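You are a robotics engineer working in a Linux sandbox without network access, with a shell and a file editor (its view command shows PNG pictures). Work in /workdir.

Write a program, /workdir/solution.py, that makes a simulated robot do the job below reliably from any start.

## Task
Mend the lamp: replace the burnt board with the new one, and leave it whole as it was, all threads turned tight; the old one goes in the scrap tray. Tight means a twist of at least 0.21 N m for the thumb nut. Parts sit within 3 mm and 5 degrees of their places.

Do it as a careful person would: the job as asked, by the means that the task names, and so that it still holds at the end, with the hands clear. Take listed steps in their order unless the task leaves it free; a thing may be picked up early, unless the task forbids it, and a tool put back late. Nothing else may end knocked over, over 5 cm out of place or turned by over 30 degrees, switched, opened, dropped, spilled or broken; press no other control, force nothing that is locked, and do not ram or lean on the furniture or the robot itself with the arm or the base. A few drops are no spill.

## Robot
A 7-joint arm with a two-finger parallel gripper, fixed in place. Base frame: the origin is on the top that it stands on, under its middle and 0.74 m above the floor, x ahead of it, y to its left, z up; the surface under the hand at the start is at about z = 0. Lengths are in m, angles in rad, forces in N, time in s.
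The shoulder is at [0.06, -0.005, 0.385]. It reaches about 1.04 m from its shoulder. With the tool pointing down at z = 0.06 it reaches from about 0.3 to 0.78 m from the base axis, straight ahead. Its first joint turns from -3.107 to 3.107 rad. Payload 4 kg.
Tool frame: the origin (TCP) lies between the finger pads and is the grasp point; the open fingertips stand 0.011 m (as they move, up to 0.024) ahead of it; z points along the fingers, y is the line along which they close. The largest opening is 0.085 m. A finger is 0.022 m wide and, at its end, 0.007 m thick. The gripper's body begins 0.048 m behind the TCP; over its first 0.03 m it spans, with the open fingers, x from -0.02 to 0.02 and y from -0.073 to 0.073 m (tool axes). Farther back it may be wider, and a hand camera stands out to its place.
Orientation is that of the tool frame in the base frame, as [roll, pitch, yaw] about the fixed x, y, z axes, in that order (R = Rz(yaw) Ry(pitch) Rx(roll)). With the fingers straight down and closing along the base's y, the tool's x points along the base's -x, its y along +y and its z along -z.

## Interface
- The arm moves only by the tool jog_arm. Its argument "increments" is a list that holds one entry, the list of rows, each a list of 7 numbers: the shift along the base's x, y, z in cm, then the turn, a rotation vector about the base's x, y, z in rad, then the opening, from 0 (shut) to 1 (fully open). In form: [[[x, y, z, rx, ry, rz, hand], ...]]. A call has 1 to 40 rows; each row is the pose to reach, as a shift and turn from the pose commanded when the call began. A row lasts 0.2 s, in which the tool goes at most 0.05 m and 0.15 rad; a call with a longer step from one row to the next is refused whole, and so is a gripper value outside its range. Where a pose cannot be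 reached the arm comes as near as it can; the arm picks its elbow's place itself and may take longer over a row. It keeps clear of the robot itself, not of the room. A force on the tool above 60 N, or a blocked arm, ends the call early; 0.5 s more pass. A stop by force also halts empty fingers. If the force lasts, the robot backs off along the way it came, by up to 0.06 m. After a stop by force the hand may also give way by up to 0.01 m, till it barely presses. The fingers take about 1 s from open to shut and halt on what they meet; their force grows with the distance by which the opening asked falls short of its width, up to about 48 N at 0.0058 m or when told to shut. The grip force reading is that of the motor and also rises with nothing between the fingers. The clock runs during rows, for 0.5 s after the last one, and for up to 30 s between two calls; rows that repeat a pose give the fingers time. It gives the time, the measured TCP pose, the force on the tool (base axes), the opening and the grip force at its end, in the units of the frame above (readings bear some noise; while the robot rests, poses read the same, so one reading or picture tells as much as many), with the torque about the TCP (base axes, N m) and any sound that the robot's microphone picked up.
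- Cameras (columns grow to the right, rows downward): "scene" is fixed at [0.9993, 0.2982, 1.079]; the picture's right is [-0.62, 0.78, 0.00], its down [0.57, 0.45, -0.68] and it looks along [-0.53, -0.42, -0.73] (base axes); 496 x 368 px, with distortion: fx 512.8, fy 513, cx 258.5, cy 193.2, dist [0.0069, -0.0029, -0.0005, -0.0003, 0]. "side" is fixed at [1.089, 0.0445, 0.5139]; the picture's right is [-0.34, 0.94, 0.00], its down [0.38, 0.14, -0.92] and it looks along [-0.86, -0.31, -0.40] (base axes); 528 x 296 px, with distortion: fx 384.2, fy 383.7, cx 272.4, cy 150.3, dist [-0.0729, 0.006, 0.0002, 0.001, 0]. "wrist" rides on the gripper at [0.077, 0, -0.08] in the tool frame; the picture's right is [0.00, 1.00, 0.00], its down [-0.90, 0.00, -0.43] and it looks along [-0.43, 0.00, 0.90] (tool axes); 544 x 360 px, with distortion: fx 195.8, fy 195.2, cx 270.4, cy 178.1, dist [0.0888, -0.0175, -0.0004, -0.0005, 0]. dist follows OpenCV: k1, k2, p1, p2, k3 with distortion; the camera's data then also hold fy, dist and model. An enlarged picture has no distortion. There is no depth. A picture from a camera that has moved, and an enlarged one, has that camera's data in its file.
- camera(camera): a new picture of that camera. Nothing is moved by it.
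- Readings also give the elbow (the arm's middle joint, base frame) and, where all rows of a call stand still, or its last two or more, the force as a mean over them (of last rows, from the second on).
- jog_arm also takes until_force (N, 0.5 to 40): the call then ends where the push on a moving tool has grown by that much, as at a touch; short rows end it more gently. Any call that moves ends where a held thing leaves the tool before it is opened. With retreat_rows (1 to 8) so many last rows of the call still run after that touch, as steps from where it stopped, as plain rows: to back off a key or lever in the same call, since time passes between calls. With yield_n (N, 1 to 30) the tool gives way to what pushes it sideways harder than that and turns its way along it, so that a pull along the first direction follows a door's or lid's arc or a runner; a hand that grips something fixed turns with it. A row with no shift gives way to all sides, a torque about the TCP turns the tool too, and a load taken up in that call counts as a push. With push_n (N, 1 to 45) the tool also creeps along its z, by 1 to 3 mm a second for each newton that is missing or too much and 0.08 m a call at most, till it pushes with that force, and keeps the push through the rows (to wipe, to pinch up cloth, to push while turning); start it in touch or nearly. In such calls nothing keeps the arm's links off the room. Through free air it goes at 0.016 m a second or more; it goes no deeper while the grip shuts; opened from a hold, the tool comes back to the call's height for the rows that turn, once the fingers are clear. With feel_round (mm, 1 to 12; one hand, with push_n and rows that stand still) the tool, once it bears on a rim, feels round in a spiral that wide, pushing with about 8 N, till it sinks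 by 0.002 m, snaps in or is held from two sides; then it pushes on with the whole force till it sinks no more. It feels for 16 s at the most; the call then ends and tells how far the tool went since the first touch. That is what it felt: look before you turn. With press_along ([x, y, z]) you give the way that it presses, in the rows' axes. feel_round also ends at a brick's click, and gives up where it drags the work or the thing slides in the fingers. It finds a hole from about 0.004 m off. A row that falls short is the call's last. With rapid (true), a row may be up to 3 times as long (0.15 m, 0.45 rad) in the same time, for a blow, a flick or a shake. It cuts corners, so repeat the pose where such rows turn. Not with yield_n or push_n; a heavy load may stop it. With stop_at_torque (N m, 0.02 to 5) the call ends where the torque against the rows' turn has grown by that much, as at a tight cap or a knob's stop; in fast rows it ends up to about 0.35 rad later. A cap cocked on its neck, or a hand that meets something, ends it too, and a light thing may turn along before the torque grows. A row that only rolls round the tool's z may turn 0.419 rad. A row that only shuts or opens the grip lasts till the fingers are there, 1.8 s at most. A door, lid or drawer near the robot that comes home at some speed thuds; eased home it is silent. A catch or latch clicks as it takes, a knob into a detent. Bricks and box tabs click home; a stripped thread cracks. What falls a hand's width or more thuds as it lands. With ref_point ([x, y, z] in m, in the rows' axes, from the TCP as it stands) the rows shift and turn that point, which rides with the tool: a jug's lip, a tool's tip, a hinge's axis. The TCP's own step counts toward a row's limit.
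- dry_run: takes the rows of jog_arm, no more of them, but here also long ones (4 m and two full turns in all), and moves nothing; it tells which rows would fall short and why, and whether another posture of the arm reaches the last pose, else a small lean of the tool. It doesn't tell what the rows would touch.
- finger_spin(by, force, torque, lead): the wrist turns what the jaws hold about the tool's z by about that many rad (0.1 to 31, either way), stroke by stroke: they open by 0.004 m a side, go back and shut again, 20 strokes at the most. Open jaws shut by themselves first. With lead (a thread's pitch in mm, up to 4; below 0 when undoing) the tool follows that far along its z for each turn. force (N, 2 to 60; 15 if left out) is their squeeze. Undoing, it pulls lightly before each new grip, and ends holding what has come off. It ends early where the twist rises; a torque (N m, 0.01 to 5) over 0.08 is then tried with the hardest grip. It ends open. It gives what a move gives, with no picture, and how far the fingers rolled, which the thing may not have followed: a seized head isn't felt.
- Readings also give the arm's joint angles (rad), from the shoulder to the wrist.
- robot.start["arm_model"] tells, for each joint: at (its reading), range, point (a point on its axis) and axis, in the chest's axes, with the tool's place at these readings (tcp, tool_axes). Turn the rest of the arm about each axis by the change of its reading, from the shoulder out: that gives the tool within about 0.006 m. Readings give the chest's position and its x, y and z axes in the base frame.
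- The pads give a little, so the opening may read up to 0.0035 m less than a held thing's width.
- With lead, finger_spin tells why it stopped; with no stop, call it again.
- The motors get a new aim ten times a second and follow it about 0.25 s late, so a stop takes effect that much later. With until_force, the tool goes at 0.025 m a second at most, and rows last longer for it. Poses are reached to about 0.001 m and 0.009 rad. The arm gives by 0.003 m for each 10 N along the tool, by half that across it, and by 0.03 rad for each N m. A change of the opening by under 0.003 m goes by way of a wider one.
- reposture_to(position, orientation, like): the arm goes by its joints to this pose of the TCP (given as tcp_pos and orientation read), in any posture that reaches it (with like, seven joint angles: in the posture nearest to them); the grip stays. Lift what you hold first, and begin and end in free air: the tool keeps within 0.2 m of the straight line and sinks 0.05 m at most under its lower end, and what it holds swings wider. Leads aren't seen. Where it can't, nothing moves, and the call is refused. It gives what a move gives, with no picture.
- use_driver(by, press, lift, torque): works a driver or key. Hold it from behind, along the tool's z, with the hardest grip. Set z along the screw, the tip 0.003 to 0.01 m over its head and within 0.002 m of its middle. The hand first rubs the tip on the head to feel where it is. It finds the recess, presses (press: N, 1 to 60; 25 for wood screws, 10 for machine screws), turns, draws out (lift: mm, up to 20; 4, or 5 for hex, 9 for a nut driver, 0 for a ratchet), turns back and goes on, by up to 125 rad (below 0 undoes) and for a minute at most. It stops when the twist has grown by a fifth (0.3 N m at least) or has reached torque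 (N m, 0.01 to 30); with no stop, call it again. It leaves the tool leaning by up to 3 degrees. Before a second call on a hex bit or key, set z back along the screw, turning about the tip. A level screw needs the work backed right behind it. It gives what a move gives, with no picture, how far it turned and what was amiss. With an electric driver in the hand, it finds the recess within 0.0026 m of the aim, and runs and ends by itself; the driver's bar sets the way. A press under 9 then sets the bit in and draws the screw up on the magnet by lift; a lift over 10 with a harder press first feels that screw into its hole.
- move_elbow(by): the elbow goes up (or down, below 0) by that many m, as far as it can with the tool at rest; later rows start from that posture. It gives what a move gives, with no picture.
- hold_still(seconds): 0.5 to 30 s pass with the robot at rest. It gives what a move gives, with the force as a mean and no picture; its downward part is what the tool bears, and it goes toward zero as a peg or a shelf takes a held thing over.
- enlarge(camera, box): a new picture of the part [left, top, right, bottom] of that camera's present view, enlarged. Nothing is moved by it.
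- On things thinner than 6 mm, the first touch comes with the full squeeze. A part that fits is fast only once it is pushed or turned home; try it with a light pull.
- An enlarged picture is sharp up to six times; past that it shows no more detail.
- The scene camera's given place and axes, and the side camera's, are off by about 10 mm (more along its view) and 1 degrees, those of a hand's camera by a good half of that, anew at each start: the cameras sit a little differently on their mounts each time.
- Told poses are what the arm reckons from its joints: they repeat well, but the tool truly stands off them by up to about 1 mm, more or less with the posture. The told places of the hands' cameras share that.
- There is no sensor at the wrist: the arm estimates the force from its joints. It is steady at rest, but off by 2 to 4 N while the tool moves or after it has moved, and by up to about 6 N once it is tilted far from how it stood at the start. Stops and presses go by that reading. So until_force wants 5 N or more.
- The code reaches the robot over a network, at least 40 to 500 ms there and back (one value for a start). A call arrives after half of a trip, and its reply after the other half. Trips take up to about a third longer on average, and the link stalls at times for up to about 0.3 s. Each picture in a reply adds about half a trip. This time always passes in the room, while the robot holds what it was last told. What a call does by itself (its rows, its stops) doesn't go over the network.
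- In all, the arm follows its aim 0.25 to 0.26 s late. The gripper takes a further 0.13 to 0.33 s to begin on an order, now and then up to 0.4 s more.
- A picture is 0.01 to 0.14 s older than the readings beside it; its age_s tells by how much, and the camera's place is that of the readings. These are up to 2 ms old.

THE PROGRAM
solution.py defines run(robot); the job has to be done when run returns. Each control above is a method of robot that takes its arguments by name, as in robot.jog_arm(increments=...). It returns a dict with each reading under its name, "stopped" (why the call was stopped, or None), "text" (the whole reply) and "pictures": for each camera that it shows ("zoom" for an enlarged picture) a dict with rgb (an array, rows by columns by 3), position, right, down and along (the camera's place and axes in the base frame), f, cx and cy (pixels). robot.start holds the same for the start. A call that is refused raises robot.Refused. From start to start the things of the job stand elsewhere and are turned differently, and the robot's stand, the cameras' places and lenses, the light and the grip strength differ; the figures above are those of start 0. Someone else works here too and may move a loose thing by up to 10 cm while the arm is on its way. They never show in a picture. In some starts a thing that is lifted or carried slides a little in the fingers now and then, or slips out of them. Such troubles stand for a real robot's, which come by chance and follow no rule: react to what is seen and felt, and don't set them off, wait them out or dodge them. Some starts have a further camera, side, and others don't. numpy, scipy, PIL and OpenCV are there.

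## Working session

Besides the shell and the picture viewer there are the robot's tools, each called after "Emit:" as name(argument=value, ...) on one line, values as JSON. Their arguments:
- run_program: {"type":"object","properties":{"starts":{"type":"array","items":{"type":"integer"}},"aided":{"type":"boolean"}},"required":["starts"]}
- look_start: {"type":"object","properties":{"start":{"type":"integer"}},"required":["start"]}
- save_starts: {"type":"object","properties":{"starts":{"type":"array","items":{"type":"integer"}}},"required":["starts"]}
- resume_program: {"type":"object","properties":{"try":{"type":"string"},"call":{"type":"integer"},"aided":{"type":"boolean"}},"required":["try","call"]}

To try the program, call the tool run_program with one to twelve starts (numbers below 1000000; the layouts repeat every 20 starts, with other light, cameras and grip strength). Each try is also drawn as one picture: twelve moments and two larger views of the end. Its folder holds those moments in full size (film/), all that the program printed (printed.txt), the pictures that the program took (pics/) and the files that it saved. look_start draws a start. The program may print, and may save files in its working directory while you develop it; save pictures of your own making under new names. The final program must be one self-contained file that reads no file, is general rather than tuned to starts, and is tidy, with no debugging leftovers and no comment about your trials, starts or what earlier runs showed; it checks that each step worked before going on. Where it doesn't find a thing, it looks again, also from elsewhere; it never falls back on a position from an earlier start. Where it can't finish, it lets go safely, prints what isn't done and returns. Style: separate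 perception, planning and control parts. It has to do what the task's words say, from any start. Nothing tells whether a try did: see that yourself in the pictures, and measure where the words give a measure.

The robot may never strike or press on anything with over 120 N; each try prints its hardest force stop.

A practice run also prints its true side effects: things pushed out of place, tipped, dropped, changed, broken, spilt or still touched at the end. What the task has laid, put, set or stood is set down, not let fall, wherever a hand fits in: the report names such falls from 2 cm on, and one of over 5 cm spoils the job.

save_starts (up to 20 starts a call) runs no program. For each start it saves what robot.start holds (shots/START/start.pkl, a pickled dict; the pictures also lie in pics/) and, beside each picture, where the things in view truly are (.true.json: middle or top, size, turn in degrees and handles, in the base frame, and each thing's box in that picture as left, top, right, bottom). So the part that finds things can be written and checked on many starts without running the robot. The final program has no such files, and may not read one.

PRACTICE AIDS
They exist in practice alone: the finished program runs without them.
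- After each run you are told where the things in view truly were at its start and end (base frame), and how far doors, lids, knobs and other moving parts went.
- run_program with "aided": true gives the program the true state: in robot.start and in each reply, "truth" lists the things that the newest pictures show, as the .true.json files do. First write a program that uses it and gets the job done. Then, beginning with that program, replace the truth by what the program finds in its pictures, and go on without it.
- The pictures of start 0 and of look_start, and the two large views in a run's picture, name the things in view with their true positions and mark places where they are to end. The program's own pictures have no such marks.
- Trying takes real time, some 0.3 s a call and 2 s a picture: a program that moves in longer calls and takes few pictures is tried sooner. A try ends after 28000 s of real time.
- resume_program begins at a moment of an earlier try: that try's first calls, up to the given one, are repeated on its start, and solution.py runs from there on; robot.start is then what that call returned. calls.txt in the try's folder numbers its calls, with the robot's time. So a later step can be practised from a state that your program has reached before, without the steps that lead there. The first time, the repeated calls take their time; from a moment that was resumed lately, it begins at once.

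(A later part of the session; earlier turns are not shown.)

```bash
cd /workdir && cat src/30_recognise.py src/50_control.py src/60_scout.py
```

```text
# ======================================================================================
# Perception: telling where a thing is
# ======================================================================================

WRIST_MOUNT = pose((0.077, 0, -0.08), turn(-Y * 0.446) @ turn(Z * np.pi / 2))
UPRIGHT, ON_RIM, ON_SIDE, UPSIDE_DOWN = (turn(X * angle * DEG) for angle in (0, 53, 90, 180))

# How far a fit may shift and turn a thing: level on the bench, lying anyhow, and between the fingers.
LEVEL = np.array([8 * MM, 8 * MM, 0.1 * MM, 0.05 * DEG, 0.05 * DEG, 5 * DEG])
FREE = np.array([4 * MM, 4 * MM, 3 * MM, 3 * DEG, 3 * DEG, 3 * DEG])
GRIPPED = np.array([4 * MM, 0.3 * MM, 3 * MM, 0.2 * DEG, 4 * DEG, 0.3 * DEG])

Sighting = collections.namedtuple("Sighting", "pose quality")
SURE, LIKELY = 0.6, 0.45


def examine(shape, guess, views, spread, axes=None, apart=False):
    """Fits a guess to the edges and rates the outcome by edges and colour, from 0 to 1."""
    axes = turn(Z * bearing(guess[:3, 0])) if axes is None else axes
    place, support = fit_pose(shape, guess, views, spread, axes)
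    colour = likeness(shape, place[None], views, apart)[0]
    return Sighting(place, support * float(ramp(colour, 0.1, 0.6)))


def rests_on_bench(shape, place):
    return abs(place[2, 3] - resting_height(shape, place[:3, :3])) < 1 * MM and (
        shape.round or np.abs(place[2, :3]).max() > np.cos(1 * DEG))


def confirm(shape, expected, views, level):
    """Looks for a thing just where it is expected; level says that its height and tilt should be as expected."""
    sighting = examine(shape, expected, views, LEVEL if level else FREE / 2)
    if sighting.quality < 0.75:
        other = examine(shape, expected, views, FREE)
        sighting = other if other.quality > sighting.quality + 0.15 else sighting
    return sighting


def attitudes(shape):
    """The ways in which a thing can lie on the bench and be told apart."""
    if shape is TRAY:
        return [UPRIGHT]
    if shape.round:
        return [UPRIGHT, ON_SIDE, UPSIDE_DOWN, ON_RIM]
    return [UPRIGHT, ON_SIDE] if shape.reversible else [UPRIGHT, ON_SIDE, UPSIDE_DOWN]


def find_flat(shape, views, allowed):
    """Sightings of a thing that lies on the bench where allowed(positions) holds.

    Colour does not tell which way a tipped nut points, so its edges are tried all round.
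    """
    sightings = []
    for attitude in attitudes(shape):
        tipped = shape.round and abs(attitude[2, 2]) < 0.9
        for place, _ in search(shape, views, None, attitude, allowed, 2):
            guesses = [turned(place, Z * angle, apply(place, 3 * MM * Z)) for angle in np.arange(12 if tipped else 1) * np.pi / 6]
            spread = LEVEL * (1, 1, 1, 1, 1, 2 if tipped else 1)
            sightings.append(max((examine(shape, guess, views, spread, apart=shape.round) for guess in guesses),
                                 key=lambda sighting: sighting.quality))
    return sightings


def find_propped(shape, views, allowed):
    """Sightings of a thing that leans on something or lies on it."""
    sightings = []
    for attitude, level in itertools.product(attitudes(shape), (0.018, 0.04, 0.068, 0.095, 0.12)):
        for place, _ in search(shape, views, level, attitude, allowed, 1):
            place, score = polish(shape, place, views, [0.008, 0.008, 0.012, 0.25, 0.25, 0.1], rounds=10)
            if score > 0.25:
                place = examine(shape, place, views, 2 * FREE).pose
                place, quality = examine(shape, place, views, FREE, apart=shape.round)
                sightings.append(Sighting(place, 0.92 * quality))
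    return sightings


def find_in_hand(shape, expected, view, tool):
    """Looks for a held thing, which may have slid along the pads or swung between them."""
    axes, spread = tool[:3, :3], GRIPPED * (1, 1, 0.6, 1, 0.1, 1) if shape.round else GRIPPED
    sighting = examine(shape, expected, [view], spread, axes)
    if sighting.quality < 0.7:
        other = examine(shape, polish(shape, expected, [view], 3 * GRIPPED, axes)[0], [view], spread, axes)
        sighting = other if other.quality > sighting.quality + 0.1 else sighting
    return sighting


class Cameras:
    """Takes pictures, with the wrist camera's calibration applied and the fingers masked out."""

    def __init__(self, robot):
        self.robot, self.mount_error, self.tone = robot, np.eye(4), None
        self.fixed = [name for name in robot.start["pictures"] if name != "wrist"]

    def wrist_view(self, picture, opening):
        view = View(picture, self.tone)
        view.pose = view.told @ self.mount_error
        return view.without([apply(view.told @ inverse(WRIST_MOUNT), solid) for solid in finger_solids(opening)])

    def wrist(self, opening):
        self.latest = self.wrist_view(self.robot.camera(camera="wrist")["pictures"]["wrist"], opening)
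        return self.latest

    def close_up(self, points, opening):
        """An enlarged wrist picture round some points, from where the latest one was taken."""
        height, width = self.latest.open.shape
        pixels = self.latest.project(points)
        middle, half = pixels.mean(0), max(np.ptp(pixels, axis=0).max() * 0.6 + 20, 55) * np.array([1.4, 1])
        low = np.clip(middle - half, 0, np.maximum((width, height) - 2 * half, 0))
        box = [int(v) for v in np.r_[low, np.minimum(low + 2 * half, (width, height))]]
        return self.wrist_view(self.robot.enlarge(camera="wrist", box=box)["pictures"]["zoom"], opening)

    def room(self):
        return [View(self.robot.camera(camera=name)["pictures"][name]) for name in self.fixed]


# ======================================================================================
# Control
# ======================================================================================

class Arm:
    """Moves the arm through poses and keeps its latest readings."""

    ROW_TIME, MOST_ROWS = 0.2, 38

    def __init__(self, robot):
        self.robot = robot
        self.read(robot.start)
        self.opening = min(self.width, FULL_OPENING)

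    def read(self, reply):
        self.tool = pose(reply["tcp_pos"], Rotation.from_euler("xyz", reply["orientation"]).as_matrix())
        self.width, self.joints = reply["gripper_width"], np.array(reply["joint angles"])
        self.force, self.moment = np.array(reply["force"]), np.array(reply["moment"])
        return reply["stopped"]

    def jog(self, twists, **options):
        """Runs rows of (shift, turn) from the commanded pose. Returns whether a stop asked for came."""
        rows = [[*(100 * float(v) for v in t[:3]), *(float(v) for v in t[3:]), float(self.opening / FULL_OPENING)] for t in twists]
        try:
            stopped = self.read(self.robot.jog_arm(increments=[rows], **options))
        except self.robot.Refused as refusal:
            raise Trouble(f"a move was refused: {refusal}")
        if stopped and "left the tool" in stopped:
            raise Trouble("the thing slipped out of the fingers")
        if stopped and not options:
            raise Trouble(f"the arm was stopped: {stopped}")
        return bool(stopped)

    def follow(self, poses, speed=0.15, **options):
        """Goes through the poses in straight steps; the last row is repeated so that the arm is at rest."""
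        steps, previous = [], self.tool
        for goal in poses:
            shift, swing = goal[:3, 3] - previous[:3, 3], turn_between(previous, goal)
            count = int(max(np.linalg.norm(shift) / (speed * self.ROW_TIME), np.linalg.norm(swing) / 0.125)) + 1
            steps += [moved(previous, np.r_[shift, swing] * (k + 1) / count, np.eye(3)) for k in range(count)]
            previous = goal
        while steps:
            twists = [np.r_[step[:3, 3] - self.tool[:3, 3], turn_between(self.tool, step)] for step in steps[:self.MOST_ROWS]]
            count = next((k for k, twist in enumerate(twists) if k and np.linalg.norm(twist[3:]) > 2.8), len(twists))
            if np.linalg.norm(twists[0][:3]) > 0.048 or np.linalg.norm(twists[0][3:]) > 0.148:
                raise Trouble("the arm fell short of its path")
            if self.jog(twists[:count] + [twists[count - 1]], **options):
                return True
            steps = steps[count:]
        return False

    def settle(self, goal, tolerance=0.4 * MM):
        for _ in range(3):
            if separation(self.tool, goal) > tolerance:
                self.follow([goal], 0.08)
        if separation(self.tool, goal) > 5 * MM:
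            raise Trouble("the arm does not reach its aim")

    def shift(self, vector, speed=0.08, **options):
        return self.follow([shifted(self.tool, vector)], speed, **options)

    def feel(self, vector, force=6.0):
        """Moves slowly till the tool meets something. Returns whether it did."""
        return self.shift(vector, 0.02, until_force=force)

    def set_opening(self, opening):
        if abs(opening - self.opening) > 1e-4:
            self.opening = opening
            self.jog([np.zeros(6)] * 2)

    def clamped(self):
        """Whether the fingers have shut on something."""
        return self.opening == 0 and self.width > 0.008

    def roll(self, angle, rise=0.0, step=0.3, **options):
        """Turns about the upright through the TCP, anticlockwise from above."""
        count = int(abs(angle) / step) + 1
        return self.jog([np.r_[0, 0, rise, 0, 0, angle] * (k + 1) / count for k in range(count)], **options)

    def strain(self, angle):
        """Turns a little about the upright and stays there. Returns the moment about it."""
        self.jog([np.r_[0, 0, 0, 0, 0, angle]] * 3)
        return self.moment[2]

    def feel_round(self, width):
        """Spirals the held part on what it bears on till it sinks."""
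        self.jog([np.zeros(6)] * 3, push_n=10, feel_round=width / MM, press_along=[0, 0, -1])

    def reposture(self, goal):
        angles = Rotation.from_matrix(goal[:3, :3]).as_euler("xyz")
        try:
            self.read(self.robot.reposture_to(position=goal[:3, 3].tolist(), orientation=angles.tolist(),
                                              like=[float(q) for q in posture(goal)]))
        except self.robot.Refused as refusal:
            raise Trouble(f"the arm cannot change its posture: {refusal}")

    def askew(self):
        """Turning the hand swings the elbow aside; this tells whether it has strayed by more than that."""
        return abs(self.joints[2] + 0.45 * polar(self.tool)[3]) > 0.8 or abs(self.joints[4]) > 1.7


# ======================================================================================
# Skills: getting about and finding things
# ======================================================================================

class Scout:
    """Moves the hand over the bench and finds things on it."""

    def __init__(self, robot):
        self.arm, self.cameras, self.plan = Arm(robot), Cameras(robot), Planner()
        self.held, self.grip = None, None

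    def travel(self, goal):
        """Goes to a tool pose: up as far as needed, round, and down."""
        arm, body = self.arm, hand_points(round(self.arm.width, 3))
        if self.held:
            body = np.concatenate([body, apply(self.grip, self.held.shape.body)])
            clear = self.plan.from_under_stand(arm.tool, body, self.held)
            if distance(clear, arm.tool) > 0 and arm.follow([clear], 0.025, until_force=16):
                raise Trouble(f"the {self.held.name} is caught under the stand")
        if separation(arm.tool, goal) > 0.01:
            route = self.plan.route(arm.tool, goal, body, self.held)
            arm.follow(route[:1] + route + route[-1:], 0.14 if self.held else 0.2)
        arm.follow([goal], 0.1)

    def go(self, goal):
        """Travels to a tool pose; with an empty hand, a posture that has strayed is first set right."""
        if not self.held and self.arm.askew():
            above = overhead(self.arm.tool)
            with contextlib.suppress(Trouble):
                self.travel(above)
            with contextlib.suppress(Trouble):
                if self.arm.tool[2, 3] > SAFE_HEIGHT - 0.03:
                    self.arm.reposture(above)
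        self.travel(goal)

    def look(self):
        """A wrist picture; with an empty hand it also adds to the map."""
        view = self.cameras.wrist(self.arm.width)
        if not self.held and self.plan.lamp is not None:
            self.plan.terrain.carve(view)
        return view

    def look_at(self, target, yaw, away):
        """Goes to look at a point, coming nearer as the map shows room for it."""
        self.arm.set_opening(FULL_OPENING)
        view = None
        for _ in range(4):
            goal = self.plan.viewpoint(target, yaw, away)
            if view is not None and distance(goal, pose(target)) > distance(self.arm.tool, pose(target)) - 0.02:
                break
            self.go(goal)
            view = self.look()
        return view

    def detail(self, shape, centre, view):
        """The view itself, or a close-up round a point for a small thing."""
        return self.cameras.close_up(shape.corners + centre, self.arm.width) if shape.round else view

    def confirm(self, thing, views):
        """Looks for a thing just where it should be."""
        if not thing.handled:
            return examine(thing.shape, thing.pose, views, LEVEL)
        level = thing.pose[2, 2] > np.cos(0.2 * DEG) or rests_on_bench(thing.shape, thing.pose)
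        return confirm(thing.shape, thing.pose, views, level and not (thing.shape.round and thing.seated()))

    def accept(self, thing, sighting):
        """Takes a sighting as the thing's pose, keeping its ends as they were."""
        place = sighting.pose
        if thing.shape.reversible and place[2, 2] < 0:
            place = place @ pose(rotation=UPSIDE_DOWN)
        if thing.pose is not None and place[:3, 0] @ thing.pose[:3, 0] < 0:
            place = place @ pose(rotation=turn(Z * np.pi))
        thing.pose, thing.lost = place, False
        for other in self.plan.displaced(thing, place):
            other.lost = True
        if rests_on_bench(thing.shape, place):
            self.plan.terrain.explain(apply(place, thing.shape.corners))

    def sightings(self, thing, views, allowed):
        """Where the views suggest that a thing lies, the likeliest first."""
        def possible(found):
            return [Sighting(place, quality * (0.9 if self.plan.displaced(thing, place) else 1)) for place, quality in found
                    if allowed(place[None, :3, 3])[0] and self.plan.could_rest(thing, place)]

        twins = [other for other in self.plan.others(thing) if other.shape.tint == thing.shape.tint]
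        views = [view.without([solid for twin in twins for solid in twin.solids()]) for view in views]
        lamp = self.plan.lamp_solids(thing)
        found = possible(find_flat(thing.shape, [view.without(lamp) for view in views], allowed))
        if thing.handled and not any(sighting.quality > 0.85 for sighting in found):
            found += possible(find_propped(thing.shape, views, allowed))
        if thing.seat is not None:
            found.append(examine(thing.shape, thing.seat, views, FREE))
        overturned = 1.0 if thing.handled else 0.65
        return sorted(found, key=lambda sighting: -sighting.quality * (1 if sighting.pose[2, 2] > 0.7 else overturned))

    def study(self, thing, target, close):
        """Looks at a place from three sides, widely or from close by, and returns the sightings of a thing."""
        views, away = [], 0.11 if close and thing.shape is not TRAY else 0.22
        for swing in np.array([1.2, 0, -1.2]) * (1 if polar(self.arm.tool)[3] > 0 else -1):
            with contextlib.suppress(Trouble):
                view = self.look_at(target, azimuth(target) + swing, away)
                views.append(self.detail(thing.shape, target, view) if close else view)
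        return self.sightings(thing, views, self.plan.elsewhere(thing, target, 0.1 if close else 0.6)) if views else []

    def stations(self, thing):
        """Places to search round: where the thing was, all along the bench, and where the fixed cameras point."""
        if thing.pose is not None:
            yield thing.pose[:3, 3] * (1, 1, 0)
        yield from apply(self.plan.lamp, [(x, 0, 0) for x in (0, -0.3, 0.3)])
        allowed = self.plan.elsewhere(thing, self.plan.lamp[:3, 3], 0.8, mapped=False)
        hints = [hint for view in self.cameras.room() for hint in search(thing.shape, [view], allowed=allowed, count=1)]
        for place, score in sorted(hints, key=lambda hint: -hint[1]):
            if score > 0.45 and not self.plan.walled_off(thing, place[:3, 3]):
                yield place[:3, 3]

    def leads(self, thing, station, visited):
        """Up to three places worth a closer look, as seen from a station, leaving out those already visited."""
        found = []
        for place, quality in self.study(thing, station, close=False):
            fresh = all(distance(place, other) > 0.04 for other in found) and all(distance(place, other) > 0.015 for other in visited)
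            if quality > 0.2 and fresh and not self.plan.walled_off(thing, place[:3, 3]):
                found.append(place)
        return found[:3]

    def hunt(self, thing):
        """Searches for a thing, and follows up the best leads from close by."""
        runner_up, visited = Sighting(None, 0.0), []
        for station in self.stations(thing):
            for lead in self.leads(thing, station, visited):
                visited.append(lead)
                for sighting in self.study(thing, lead[:3, 3], close=True)[:1]:
                    if sighting.quality > SURE:
                        return self.accept(thing, sighting)
                    runner_up = max(runner_up, sighting, key=lambda s: s.quality)
        if runner_up.quality < LIKELY:
            raise GiveUp(f"the {thing.name} is nowhere to be seen")
        self.accept(thing, runner_up)

    def locate(self, thing):
        """Measures a thing from close by, searching for it if it is not where it should be.

        A second view is added unless the first one clearly shows it at the height expected.
        """
        if not thing.lost:
            centre, views = thing.pose[:3, 3], []
            yaw = outward(bearing(self.plan.lamp[:3, 0] if thing.shape.round else thing.pose[:3, 0]), centre)
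            for swing in (0, -0.9 if wrap(yaw - azimuth(centre)) > 0 else 0.9):
                view = self.look_at(centre, yaw + swing, 0.16 if thing.shape is TRAY else 0.1)
                views.append(self.detail(thing.shape, centre, view))
                sighting = self.confirm(thing, views)
                if sighting.quality > SURE and (swing or abs(sighting.pose[2, 3] - centre[2]) < 1.5 * MM):
                    return self.accept(thing, sighting)
        self.hunt(thing)
```

```bash
cd /workdir && cat src/40_planning.py
```

```text
# ======================================================================================
# Planning: reach, grasps, goals and routes
# ======================================================================================

SHOULDER = np.array([0.06, 0.0, 0.385])
UPPER_ARM, FOREARM, HAND_LENGTH = 0.4208, 0.3143, 0.3095
TIP_GAP = 2.5 * MM
SAFE_HEIGHT = 0.38
LEANS = np.array([0, -10, 10, -20, 20, -30, 30, 38, 45, 52, 60]) * DEG

# Costs of grasps: the most for one that sets a part in its seat, the most for any proper one, and that of a skew one.
NEAT, PROPER, ASKEW = 0.4, 4.0, 5.0

# Tilts at which an overturned thing may be let go, so that it comes to rest upright or nearer to that.
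BAR_TILTS, NUT_TILTS = np.array([50]) * DEG, np.array([14, 53, 90, 109]) * DEG


def azimuth(point):
    return bearing(np.asarray(point) - SHOULDER)


def radius(point):
    return np.linalg.norm(np.asarray(point)[..., :2] - SHOULDER[:2], axis=-1)


def posture(tool):
    """The joint angles that reach a tool pose with the elbow up, or None if there are none."""
    wrist = tool[:3, 3] - HAND_LENGTH * tool[:3, 2] - SHOULDER
    span, out = np.linalg.norm(wrist), np.linalg.norm(wrist[:2])
    if not 0.243 < span < 0.722 or out < 0.15:
        return None
    bend = np.arccos((span ** 2 - UPPER_ARM ** 2 - FOREARM ** 2) / (2 * UPPER_ARM * FOREARM))
    lift = np.arctan2(out, wrist[2]) - np.arctan2(FOREARM * np.sin(bend), UPPER_ARM + FOREARM * np.cos(bend))
    hand = (turn(Z * bearing(wrist)) @ turn(Y * (lift + bend))).T @ tool[:3, :3] @ np.diag([-1, -1, 1])
    sign = 1 if hand[0, 2] >= 0 else -1
    twist, pitch = np.arctan2(sign * hand[1, 2], sign * hand[0, 2]), sign * np.arccos(np.clip(hand[2, 2], -1, 1))
    roll = np.arctan2(hand[1, 0] - hand[0, 1], hand[0, 0] + hand[1, 1])
    if abs(pitch) > 1.9 or abs(roll) > 2.3:
        return None
    return [bearing(wrist), lift, 0.0, bend, -twist, pitch, wrap(twist - roll)]


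def polar(tool):
    """A tool pose about the first joint: azimuth, radius, height, roll from outward, and tilt."""
    around = azimuth(tool[:3, 3])
    local = turn(-Z * around) @ tool[:3, :3]
    tilt = unit(np.cross(-Z, local[:, 2])) * angle_between(-Z, local[:, 2])
    return np.r_[around, radius(tool[:3, 3]), tool[2, 3], bearing(turn(-tilt) @ local[:, 0]), tilt]


def from_polar(values):
    around, out, z, roll = values[:4]
    rotation = turn(Z * around) @ turn(values[4:]) @ hand_pose((0, 0, 0), roll)[:3, :3]
    return pose(SHOULDER * (1, 1, 0) + out * heading(around) + z * Z, rotation)


def outward(yaw, point):
    """Of a line's two directions, the one that points away from the robot."""
    return yaw if np.cos(yaw - azimuth(point)) >= 0 else wrap(yaw + np.pi)


def on_end(thing):
    """Whether it is a nut with its axis upright, either way up."""
    return thing.shape.round and abs(thing.pose[2, 2]) > 0.95


def lying(thing):
    """A frame in the thing's middle, x along it and z up as it lies, with its width and half height."""
    axes, half = thing.pose[:3, :3], thing.shape.half
    if thing.shape.round:
        frame = flat_pose(*thing.pose[:3, 3], bearing(axes[:, 0 if on_end(thing) else 2]))
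        return frame, 2 * half[0], resting_height(thing.shape, axes)
    along, top = axes[:, 0], 2 if abs(axes[2, 2]) >= abs(axes[2, 1]) else 1
    up = axes[:, top] * np.sign(axes[2, top])
    return pose(thing.pose[:3, 3], np.column_stack([along, np.cross(up, along), up])), 2 * half[3 - top], half[top]


def attitude_of(thing):
    """How a thing is turned, apart from its heading and from any leaning."""
    return lying(thing)[0][:3, :3].T @ thing.pose[:3, :3]


def grasps(thing):
    """Ways to take a thing across its width, as (cost, tool pose); a plain one from above is cheapest.

    A tipped nut may also be taken askew, at a high cost, because it then turns in the fingers as it likes.
    """
    frame, width, drop = lying(thing)
    reach, raises = fingertip_reach(width), [0.0]
    if thing.shape.round:
        offsets = {0.0: 0.0, -7 * MM: 0.7, 7 * MM: 0.7}
        yaws = {k * np.pi / 12: 0.3 * (k % 2) if on_end(thing) or k % 12 == 0 else ASKEW for k in range(24)}
        frame = shifted(frame, thing.pose[:3, 2] * (1, 1, 0) * (thing.shape.half[2] + NUT_NECK) / 2)
    else:
        offsets = {x: 12 * abs(x) for x in np.arange(-5, 6) * 0.015 if abs(x) <= thing.shape.half[0] - 0.019}
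        yaws = {0.0: 0.0, np.pi: 0.0}
    if drop > 0.015 or not rests_on_bench(thing.shape, thing.pose) and frame[2, 2] < np.cos(3 * DEG):
        raises += [3 * MM, max(2 * drop - 0.02, min(6 * MM, 2 * drop - 7 * MM))]
    for yaw, offset, lean, higher in itertools.product(yaws, offsets, LEANS, raises):
        height = TIP_GAP + higher - drop + reach * np.cos(lean) + 0.011 * abs(np.sin(lean))
        along = offset - (reach - 6 * MM) * np.sin(lean)
        cost = yaws[yaw] + offsets[offset] + abs(lean) + 20 * higher
        yield cost, frame @ hand_pose(heading(yaw) * along + height * Z, yaw, lean)


def gap_to(shape, place, frame, boxes):
    """The least distance from a shape at a place to some boxes given in a frame."""
    points = apply(inverse(frame) @ place, shape.filling)
    return min(box_distance(points, box).min() for box in boxes)


def way_out(tool):
    """The direction nearest to straight up in which open fingers leave a thing without touching it."""
    return unit(Z - tool[:3, 1] * tool[2, 1])


def push_points(thing):
    """The directions in which to push a thing, each with its places along the lower edge, as (cost, point)."""
    frame, width, drop = lying(thing)
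    for angle in np.arange(0, 2 * np.pi, np.pi / (6 if thing.shape.round else 2)):
        way, flank = heading(angle), not thing.shape.round and abs(np.sin(angle)) > 0.5
        edge = -way * (width / 2 if flank else thing.shape.half[0]) - drop * Z
        costs = {x: 8 * abs(x) if flank else 0.3 + 30 * abs(x) for x in ((0, 0.02, -0.02, 0.04, -0.04) if flank else (0, 0.01, -0.01))}
        points = np.maximum(apply(frame, edge + np.outer(list(costs), np.cross(Z, way))), (-np.inf, -np.inf, 0))
        yield unit(frame[:3, :3] @ way * (1, 1, 0)), list(zip(costs.values(), points))


def push_stances(point):
    """Poses of the shut hand with its fingertips just over the bench at a point, the handiest first."""
    stances, around = [], azimuth(point)
    tilts = [np.zeros(3)] + [heading(around + k * np.pi / 4) * a * DEG for k in range(8) for a in (15, 25, 35, 45, 52)]
    for tilt, swing in itertools.product(tilts, (0, 0.6, -0.6, 1.2, -1.2)):
        tool = turned(hand_pose(point, around + swing), tilt) @ pose(-fingertip_reach(0.0) * Z)
        stances.append(shifted(tool, Z * (4 * MM + np.abs(tool[2, :2]) @ (0.011, 0.008))))
    return sorted(stances, key=effort)


def effort(tool):
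    """What a tool pose asks of the arm: tilt and roll, a long stretch, and the wrist going round towards the mast."""
    wrist = tool[:3, 3] - HAND_LENGTH * tool[:3, 2]
    strain = 25 * max(np.linalg.norm(wrist - SHOULDER) - 0.7, 0) + max(azimuth(wrist) - 1.6, 0)
    return 0.4 * (1 + tool[2, 2]) + abs(tool[2, 1]) + 0.1 * abs(polar(tool)[3]) + strain


def overhead(tool):
    """An easy pose high above the bench and clear of the mast, near a tool pose."""
    around, out = polar(tool)[:2]
    return from_polar([min(around, 1.0), np.clip(out, 0.42, 0.6), SAFE_HEIGHT, 0, 0, 0, 0])


class Planner:
    """Holds what is known of the workplace and finds room in it."""

    def __init__(self):
        self.terrain, self.lamp, self.things, self.mishaps = Terrain(), None, [], []

    def misgiving(self, tool):
        """An added cost for tool poses like those at which something has gone wrong before."""
        return sum(max(1.5 - separation(tool, other) / 0.015, 0) for other in self.mishaps)

    def solids(self, without=None):
        base = [] if self.lamp is None else [apply(self.lamp, solid) for solid in BASE_SOLIDS]
        return STAND_SOLIDS + base + [s for t in self.others(without) for s in t.solids()]

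    def fixed_solids(self, without):
        """What must not be pushed: the stand, the lamp and the tray."""
        trays = [solid for other in self.others(without) if other.shape is TRAY for solid in other.solids()]
        return STAND_SOLIDS + self.lamp_solids(without) + trays

    def others(self, thing):
        return [other for other in self.things if other is not thing and not other.lost]

    def elsewhere(self, thing, centre, reach, mapped=True):
        """A test for positions round a centre and on the bench that no other thing of the same colour accounts for."""
        near_bench = ndimage.maximum_filter(self.terrain.bench, 2 * int((thing.shape.half[1] + 0.02) / Terrain.CELL) + 1)

        def allowed(positions):
            free = np.linalg.norm(positions[:, :2] - centre[:2], axis=1) < reach
            free &= self.terrain.at(near_bench, positions) | (not mapped)
            for other in self.others(thing):
                if other.shape.tint == thing.shape.tint:
                    free &= np.linalg.norm(positions - other.pose[:3, 3], axis=1) > 0.017
            return free

        return allowed

    def walled_off(self, thing, point):
        """Whether something wide and tall stands between a point and where a dropped thing was last."""
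        tall_things = ndimage.minimum_filter(self.terrain.height, 17) > 0.08
        return thing.handled and self.terrain.at(tall_things, np.linspace(thing.pose[:3, 3], point, 60)).any()

    def lamp_solids(self, without):
        """The lamp as it stands: its base and whatever is on it."""
        base = [apply(self.lamp, solid) for solid in BASE_SOLIDS]
        return base + [s for t in self.others(without) if t.pose[2, 3] > BASE_HALF[2] for s in t.solids()]

    def gaps(self, thing, place):
        """How far a thing at this place would be from each other thing; less than zero where it sinks in."""
        return {other: gap_to(thing.shape, place, other.pose, other.shape.solids if other.shape is TRAY else [other.shape.corners])
                for other in self.others(thing)}

    def displaced(self, thing, place):
        """The loose things that cannot be where they were last seen, if a thing is at this place."""
        return [other for other, room in self.gaps(thing, place).items() if room < -4 * MM and not other.seated()]

    def could_rest(self, thing, place):
        """Whether a thing at this place would touch something, and sink into nothing that is fixed."""
        shape, gaps = thing.shape, self.gaps(thing, place)
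        points = apply(place, shape.filling)
        if np.median(self.terrain.at(self.terrain.height, points)) > points[:, 2].max() + 0.06:
            return False
        lowest, to_base = points[:, 2].min(), gap_to(shape, place, self.lamp, BASE_BLOCKS)
        steady = not shape.round or any(abs(angle_between(place[2, :3], Z) - angle_between(attitude[2], Z)) < 8 * DEG
                                        for attitude in attitudes(shape))
        touches = min(lowest if steady else np.inf, gap_to(shape, place, self.lamp, BASE_SOLIDS), *gaps.values()) < 6 * MM
        return touches and min(lowest, to_base, *(room for other, room in gaps.items() if other.seated())) > -4 * MM

    def surface(self, without=None):
        return self.terrain.surface(self.solids(without))

    def headroom(self, surface, points):
        return (points[..., 2] - self.terrain.at(surface, points)).min(-1)

    def fits(self, tool, opening, surface, margin=1 * MM):
        """Whether the hand reaches this pose from a little above and meets nothing there."""
        return (self.headroom(surface, apply(tool, hand_points(opening))) > margin
                and posture(tool) is not None and posture(shifted(tool, 0.04 * Z)) is not None)

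    def opening_for(self, tool, width, surface):
        """The widest approach opening that has room, also for closing from it, or None."""
        narrow, wide = (min(width + play, FULL_OPENING) for play in (0.012, 0.022))
        if not (self.fits(tool, narrow, surface) and self.fits(tool, width + 2 * MM, surface, -1 * MM)):
            return None
        return wide if self.fits(tool, wide, surface) else narrow

    def viewpoint(self, target, yaw, away):
        """A free pose that points at the target from about that far, with the wrist bent."""
        surface = ndimage.maximum_filter(self.surface(), 5)
        sideways = np.cross(heading(azimuth(target)), Z)
        for extra, lean in itertools.product(np.arange(9) * 0.04, np.array([0, -10, 10, -20, 20, -30, 30, 40, 50]) * DEG):
            rotation = turn(sideways * lean) @ hand_pose((0, 0, 0), yaw)[:3, :3]
            tool = pose(target - (away + extra) * rotation[:, 2], rotation)
            if self.fits(tool, FULL_OPENING, surface, 0.015) and abs(posture(tool)[5]) > 0.55:
                return tool
        raise Trouble("there is no place to look from")

    def laying(self, thing, grip, goals, surface=None, limit=np.inf, slack=0):
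        """The cheapest goal at which a thing held at grip (tool frame) can be let go, as (cost, goal).

        A slack of 1 allows for a grip that has come out a little other than planned.
        """
        best, release = (limit, None), lying(thing)[1] + 0.012
        surface = self.surface(thing) if surface is None else surface
        for cost, goal in goals:
            if cost >= best[0]:
                break
            tool = goal @ inverse(grip)
            if tool[2, 2] < -np.cos((66 + 5 * slack) * DEG):
                cost += effort(tool)
                if cost < best[0] and self.fits(tool, release, surface, -(1.5 + 2 * slack) * MM):
                    best = cost, goal
        return best

    def goal_in_hand(self, thing, grip, goals):
        """Where to let go of a held thing: at one of the goals, or failing that at a stage on the way."""
        for options in itertools.chain([goals], self.staging_goals(thing)):
            for slack in (0, 1):
                goal = self.laying(thing, grip, options, slack=slack)[1]
                if goal is not None:
                    return goal
        raise Trouble(f"the {thing.name} cannot be set down as it is held")

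    def taking(self, thing, goals, limit=PROPER):
        """The cheapest grasp within the cost limit that also serves one of the goals.

        Returns (tool pose, opening), or None.
        """
        surface, width = self.surface(thing), lying(thing)[1]
        options = [(cost + self.misgiving(tool), tool) for cost, tool in grasps(thing) if cost <= limit]
        options = sorted(((cost + 0.5 * effort(tool), tool) for cost, tool in options if cost <= limit),
                         key=lambda option: option[0])
        best, best_cost = None, np.inf
        for cost, tool in options:
            opening = cost < best_cost and self.opening_for(tool, width, surface)
            if opening:
                rest, goal = self.laying(thing, inverse(tool) @ thing.pose, goals, surface, best_cost - cost)
                if goal is not None:
                    best, best_cost = (tool, opening), cost + rest
        return best

    def seat_goals(self, thing):
        """The seat, turned in each way that the part fits it; none for a part that is not upright."""
        if thing.pose[2, 2] < np.cos(30 * DEG):
            return []
        turns = np.arange(12) * np.pi / 6 if thing.shape.round else (0, np.pi)
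        costs = [0.0 if thing.shape.round or thing.shape.face or not angle else 1.0 for angle in turns]
        return [(cost, turned(thing.seat, Z * angle)) for cost, angle in zip(costs, turns)]

    def tray_goals(self, thing, tray):
        level = TRAY_FLOOR - tray.shape.half[2] + lying(thing)[2]
        goals = [(10 * np.hypot(x, y), tray.pose @ flat_pose(x, y, level, yaw) @ pose(rotation=attitude_of(thing)))
                 for x, y, yaw in itertools.product((0, -0.01, 0.01), (0, -0.008, 0.008), (0, np.pi))]
        return sorted(goals, key=lambda goal: goal[0])

    def free_spots(self, thing, count, step=0.015):
        """Places on the bench near the lamp, in easy reach and away from its edge, as (cost, upright pose)."""
        terrain, shape = self.terrain, thing.shape
        reserved = [s for t in self.things if t is not thing and t.spot is not None for s in t.solids(t.spot)]
        surface = terrain.surface(self.solids(thing) + reserved)
        room = ndimage.distance_transform_edt(terrain.bench & (surface == 0)) * terrain.CELL
        brink = ndimage.distance_transform_edt(terrain.bench | (terrain.height > 0)) * terrain.CELL
        turns = (0,) if shape.round else np.arange(-2, 4) * np.pi / 6
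        spots = box_points((-0.42, -0.3, shape.half[2]), (0.42, 0.3, shape.half[2]), step)
        places = np.tile(np.eye(4), (len(turns), len(spots), 1, 1))
        places[..., :3, :3] = np.array([turn(Z * angle) for angle in turns])[:, None]
        places[..., :3, 3] = spots
        places = self.lamp @ places.reshape(-1, 4, 4)
        outline, centres = apply_all(places, border_points(*shape.half[:2], 0.02)), places[:, :3, 3]
        space = np.minimum(terrain.at(room, outline).min(1), terrain.at(room, centres))
        home, low_things = thing.seat[:3, 3], (surface > 0) & (surface < 0.035)
        crossed = np.mean([terrain.at(low_things, outline + s * (home - centres)[:, None]) for s in (0.25, 0.5)], (0, 2))
        tall_things = ndimage.maximum_filter(terrain.height, 15) > STUD_TOP
        crossed += 4 * np.mean([terrain.at(tall_things, centres + s * (home - centres)) for s in (0.2, 0.4, 0.6, 0.8)], 0)
        costs = (2 * np.linalg.norm(centres - home, axis=1) + 0.1 * np.abs(np.repeat(turns, len(spots))) + 0.5 * crossed
                 + 6 * np.maximum(0.055 - space, 0) + 30 * np.maximum(0.035 - space, 0) + 3 * np.maximum(np.abs(radius(centres) - 0.5) - 0.12, 0)
                 + 4 * np.maximum((0.12 if shape.round else 0.06) - terrain.at(brink, outline).min(1), 0))
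        wide, opening = ndimage.maximum_filter(surface, 5), shape.size[1] + 0.012

        def handy(i):
            plain = hand_pose((*centres[i, :2], 0.027), outward(bearing(places[i, :3, 0]), centres[i]))
            return space[i] >= 0.025 and 0.29 < radius(centres[i]) < 0.74 and self.fits(plain, opening, wide)

        return [(costs[i], places[i]) for i in itertools.islice(filter(handy, np.argsort(costs)), count)]

    def reserve_spots(self, things):
        """Gives each thing a parking spot of its own. Returns whether there was room for all."""
        for thing in things:
            thing.spot = None
        for thing in things:
            thing.spot = next((spot for _, spot in self.free_spots(thing, 1)), None)
        return all(thing.spot is not None for thing in things)

    def parking_goals(self, thing, attitudes=(UPRIGHT,), widely=False):
        """Poses in which to lay a thing on the bench, as (cost, pose), the cheapest first."""
        spots = self.free_spots(thing, 60)
        if widely:
            spots = sorted(spots[::2] + self.free_spots(thing, 60 if thing.shape.round else 400, 0.035), key=lambda spot: spot[0])
        turns = np.arange(-3, 3) * np.pi / 3 if thing.shape.round else (0, np.pi)
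        return [(cost, at_height(spot, resting_height(thing.shape, attitude)) @ pose(rotation=turn(Z * angle) @ attitude))
                for cost, spot in spots for angle in turns for attitude in attitudes]

    def staging_goals(self, thing):
        """Lists of goals for a thing that no grasp takes straight to its goal: upright, nearer upright, or as it lies."""
        yield self.parking_goals(thing)
        yield self.parking_goals(thing, widely=True)
        tilts, spins = (NUT_TILTS, np.arange(4) * np.pi / 2) if thing.shape.round else (BAR_TILTS, (0, np.pi))
        for tilt in tilts[tilts < angle_between(thing.pose[:3, 2], Z) - 25 * DEG]:
            yield self.parking_goals(thing, [turn(X * tilt) @ turn(Z * spin) for spin in spins], widely=True)
        if thing.pose[2, 2] < 0.9:
            surface, goals = self.surface(thing), self.parking_goals(thing, [attitude_of(thing)], widely=True)
            handy = (goal for goal in goals if self.easy_to_right(Thing(thing.name, thing.shape, goal[1]), surface))
            yield list(itertools.islice(handy, 24))

    def easy_to_right(self, thing, surface):
        """Whether an overturned thing lies so that the hand can lean over it as righting it takes."""
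        if thing.shape.round:
            return thing.pose[:3, 2] @ heading(azimuth(thing.pose[:3, 3])) > -0.1
        return not thing.on_its_face() or self.end_grasp(thing, surface) is not None

    def end_grasp(self, thing, surface):
        """A grasp at one end of a bar that leans far towards its middle, as (tool pose, opening), or None."""
        for _, tool in sorted(grasps(thing), key=lambda option: -option[0]):
            slant, along = (inverse(thing.pose) @ tool)[0, 2:]
            if abs(along) > thing.shape.half[0] - 0.022 and -slant * np.sign(along) > np.sin(50 * DEG):
                opening = self.opening_for(tool, thing.shape.size[1], surface)
                if opening:
                    return tool, opening
        return None

    def somersault(self, thing, grip):
        """Tool poses that stand a bar, held by one end, on its other end and lower it upright onto the bench.

        The bar swivels between the pads on the way. Returns the poses and where it ends up, or None.
        """
        surface, half = self.surface(thing), thing.shape.half
        tip, opening = fingertip_reach(2 * half[1]), 2 * half[1] + 0.013
        pad = apply(inverse(grip), box_points((-0.011, 0, tip - 0.037), (0.011, 0, tip), 2 * MM))
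        swivel = pad[np.argsort(box_distance(pad, thing.shape.corners * (1, 9, 1)))[:50]].mean(0)
        far = -np.sign(swivel[0])
        for _, goal in self.parking_goals(thing, widely=True):
            heel, axis = apply(goal, half * (far, 0, -1)), far * goal[:3, 1]
            steep = (turned(goal, axis * 77 * DEG, heel) @ inverse(grip))[:3, :3]
            poses = []
            for share in np.linspace(1, 0, 13):
                rotation = turn(axis * 26 * DEG * share) @ steep
                at = apply(turned(goal, axis * 77 * DEG * (1 - share), heel), swivel) - 0.01 * share * far * goal[:3, 0]
                tool = pose(at - rotation @ apply(grip, swivel), rotation)
                tool = shifted(tool, Z * max(4 * MM - apply(tool, hand_points(2 * half[1]))[:, 2].min(), 0))
                if not self.fits(tool, opening, surface):
                    break
                poses.insert(0, tool)
            else:
                return poses, goal
        return None

    def awkwardness(self, thing, surface):
        """The cost of the handiest grasp that has room, or more if there is none."""
        options = sorted((option for option in grasps(thing) if option[0] < 2), key=lambda option: option[0])
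        cost = next((cost for cost, tool in options if self.opening_for(tool, lying(thing)[1], surface)), 2.0)
        return cost + abs(radius(thing.pose[:3, 3]) - 0.5)

    def pushes(self, thing, travels):
        """Ways to slide a thing to where it is easier to take, the best first, as (contact, shift, outcome).

        Other parts may be shoved along, though at a cost.
        """
        others, fixed, found = self.surface(thing), self.terrain.surface(self.fixed_solids(thing)), []
        present, (frame, _, drop) = self.awkwardness(thing, others), lying(thing)
        settled = flat_pose(*frame[:2, 3], drop, bearing(frame[:3, 0])) @ pose(rotation=attitude_of(thing))
        core = thing.shape.body * (1, 0.6, 1)
        for (direction, contacts), travel in itertools.product(push_points(thing), travels):
            outcome = Thing(thing.name, thing.shape, shifted(settled, travel * direction))
            swept = np.concatenate([apply(shifted(thing.pose, share * travel * direction), core) for share in (0.33, 0.67, 1)])
            if self.headroom(fixed, swept) > -4 * MM and self.terrain.at(self.terrain.bench, swept).mean() > 0.8:
                gain = present - self.awkwardness(outcome, others)
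                shoving = 0.5 * (self.headroom(others, swept) < -4 * MM)
                if gain > 0.02:
                    found += [(cost + shoving - gain, contact, travel * direction, outcome.pose) for cost, contact in contacts]
        return [push[1:] for push in sorted(found, key=lambda push: push[0])]

    def nudge(self, thing):
        """A push with shut fingers that slides a thing to where it is easier to take.

        Returns the tool's poses at the start and the end and where the thing should then be, or None.
        """
        surface, fixed = self.surface(), self.terrain.surface(self.fixed_solids(thing))
        for travels in ((0.04, 0.07), (0.11, 0.16)):
            for contact, shift, outcome in self.pushes(thing, travels):
                for stance, gap in itertools.product(push_stances(contact), np.arange(2, 8) * 0.008):
                    start, end = shifted(stance, -gap * unit(shift)), shifted(stance, shift - 0.01 * unit(shift))
                    if (self.fits(start, 0.0, surface) and not self.misgiving(start)
                            and all(self.fits(shifted(end, -back * shift), 0.0, fixed) for back in (0, 0.3, 0.6))):
                        return start, end, outcome
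        return None

    def from_under_stand(self, tool, body, carried):
        """The nearest pose on the same level from which the body's points (tool frame) rise past the stand's plate."""
        plate, surface = STAND_SOLIDS[0], self.surface(carried)
        for reach, angle in itertools.product(np.arange(12) * 0.012, np.arange(12) * np.pi / 6):
            goal = shifted(tool, reach * heading(angle))
            points = apply(goal, body)
            if box_distance(points, plate).min() > 4 * MM and (not reach or self.headroom(surface, points) > 0):
                return goal
        return tool

    def route(self, start, end, body, carried=None):
        """Waypoints round the first joint that keep the body's points (tool frame) over everything.

        A carried thing is kept low and over the bench.
        """
        surface = ndimage.maximum_filter(self.surface(carried), 7)
        first, last = polar(start), polar(end)
        count = 3 + int(distance(start, end) / 0.012 + np.abs(last - first)[3:].sum() / 0.1)
        shares, stride = np.linspace(0, 1, count)[:, None], 2 if carried else 3
        options = []
        for bulge in np.array([0, 1, -1, 2, -2, 3.5, -3.5]) * min(0.04, distance(start, end) / 5):
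            steps = first + shares * (last - first)
            steps[:, 1] += bulge * np.sin(np.pi * shares[:, 0])
            if carried:
                steps[:, 2] = min(first[2], last[2])
            points = apply_all(np.array([from_polar(step) for step in steps]), body)
            needed = steps[:, 2] + (0.012 if carried else 0.014) - self.headroom(surface, points)
            steps[:, 2] = np.maximum(steps[:, 2], ndimage.maximum_filter1d(np.minimum(needed, SAFE_HEIGHT), 2 * stride + 1))
            poses = [from_polar(step) for step in steps]
            cost = steps[:, 2].max() + steps[:, 2].mean() + 0.3 * abs(bulge) + np.mean([posture(p) is None for p in poses])
            cost += 3 * np.mean(needed > SAFE_HEIGHT)
            if carried:
                cost += 1 - self.terrain.at(self.terrain.bench, np.array(poses)[:, :3, 3]).mean()
            options.append((cost, poses))
        poses = min(options, key=lambda option: option[0])[1]
        return poses[:-1:stride] + poses[-1:]
```

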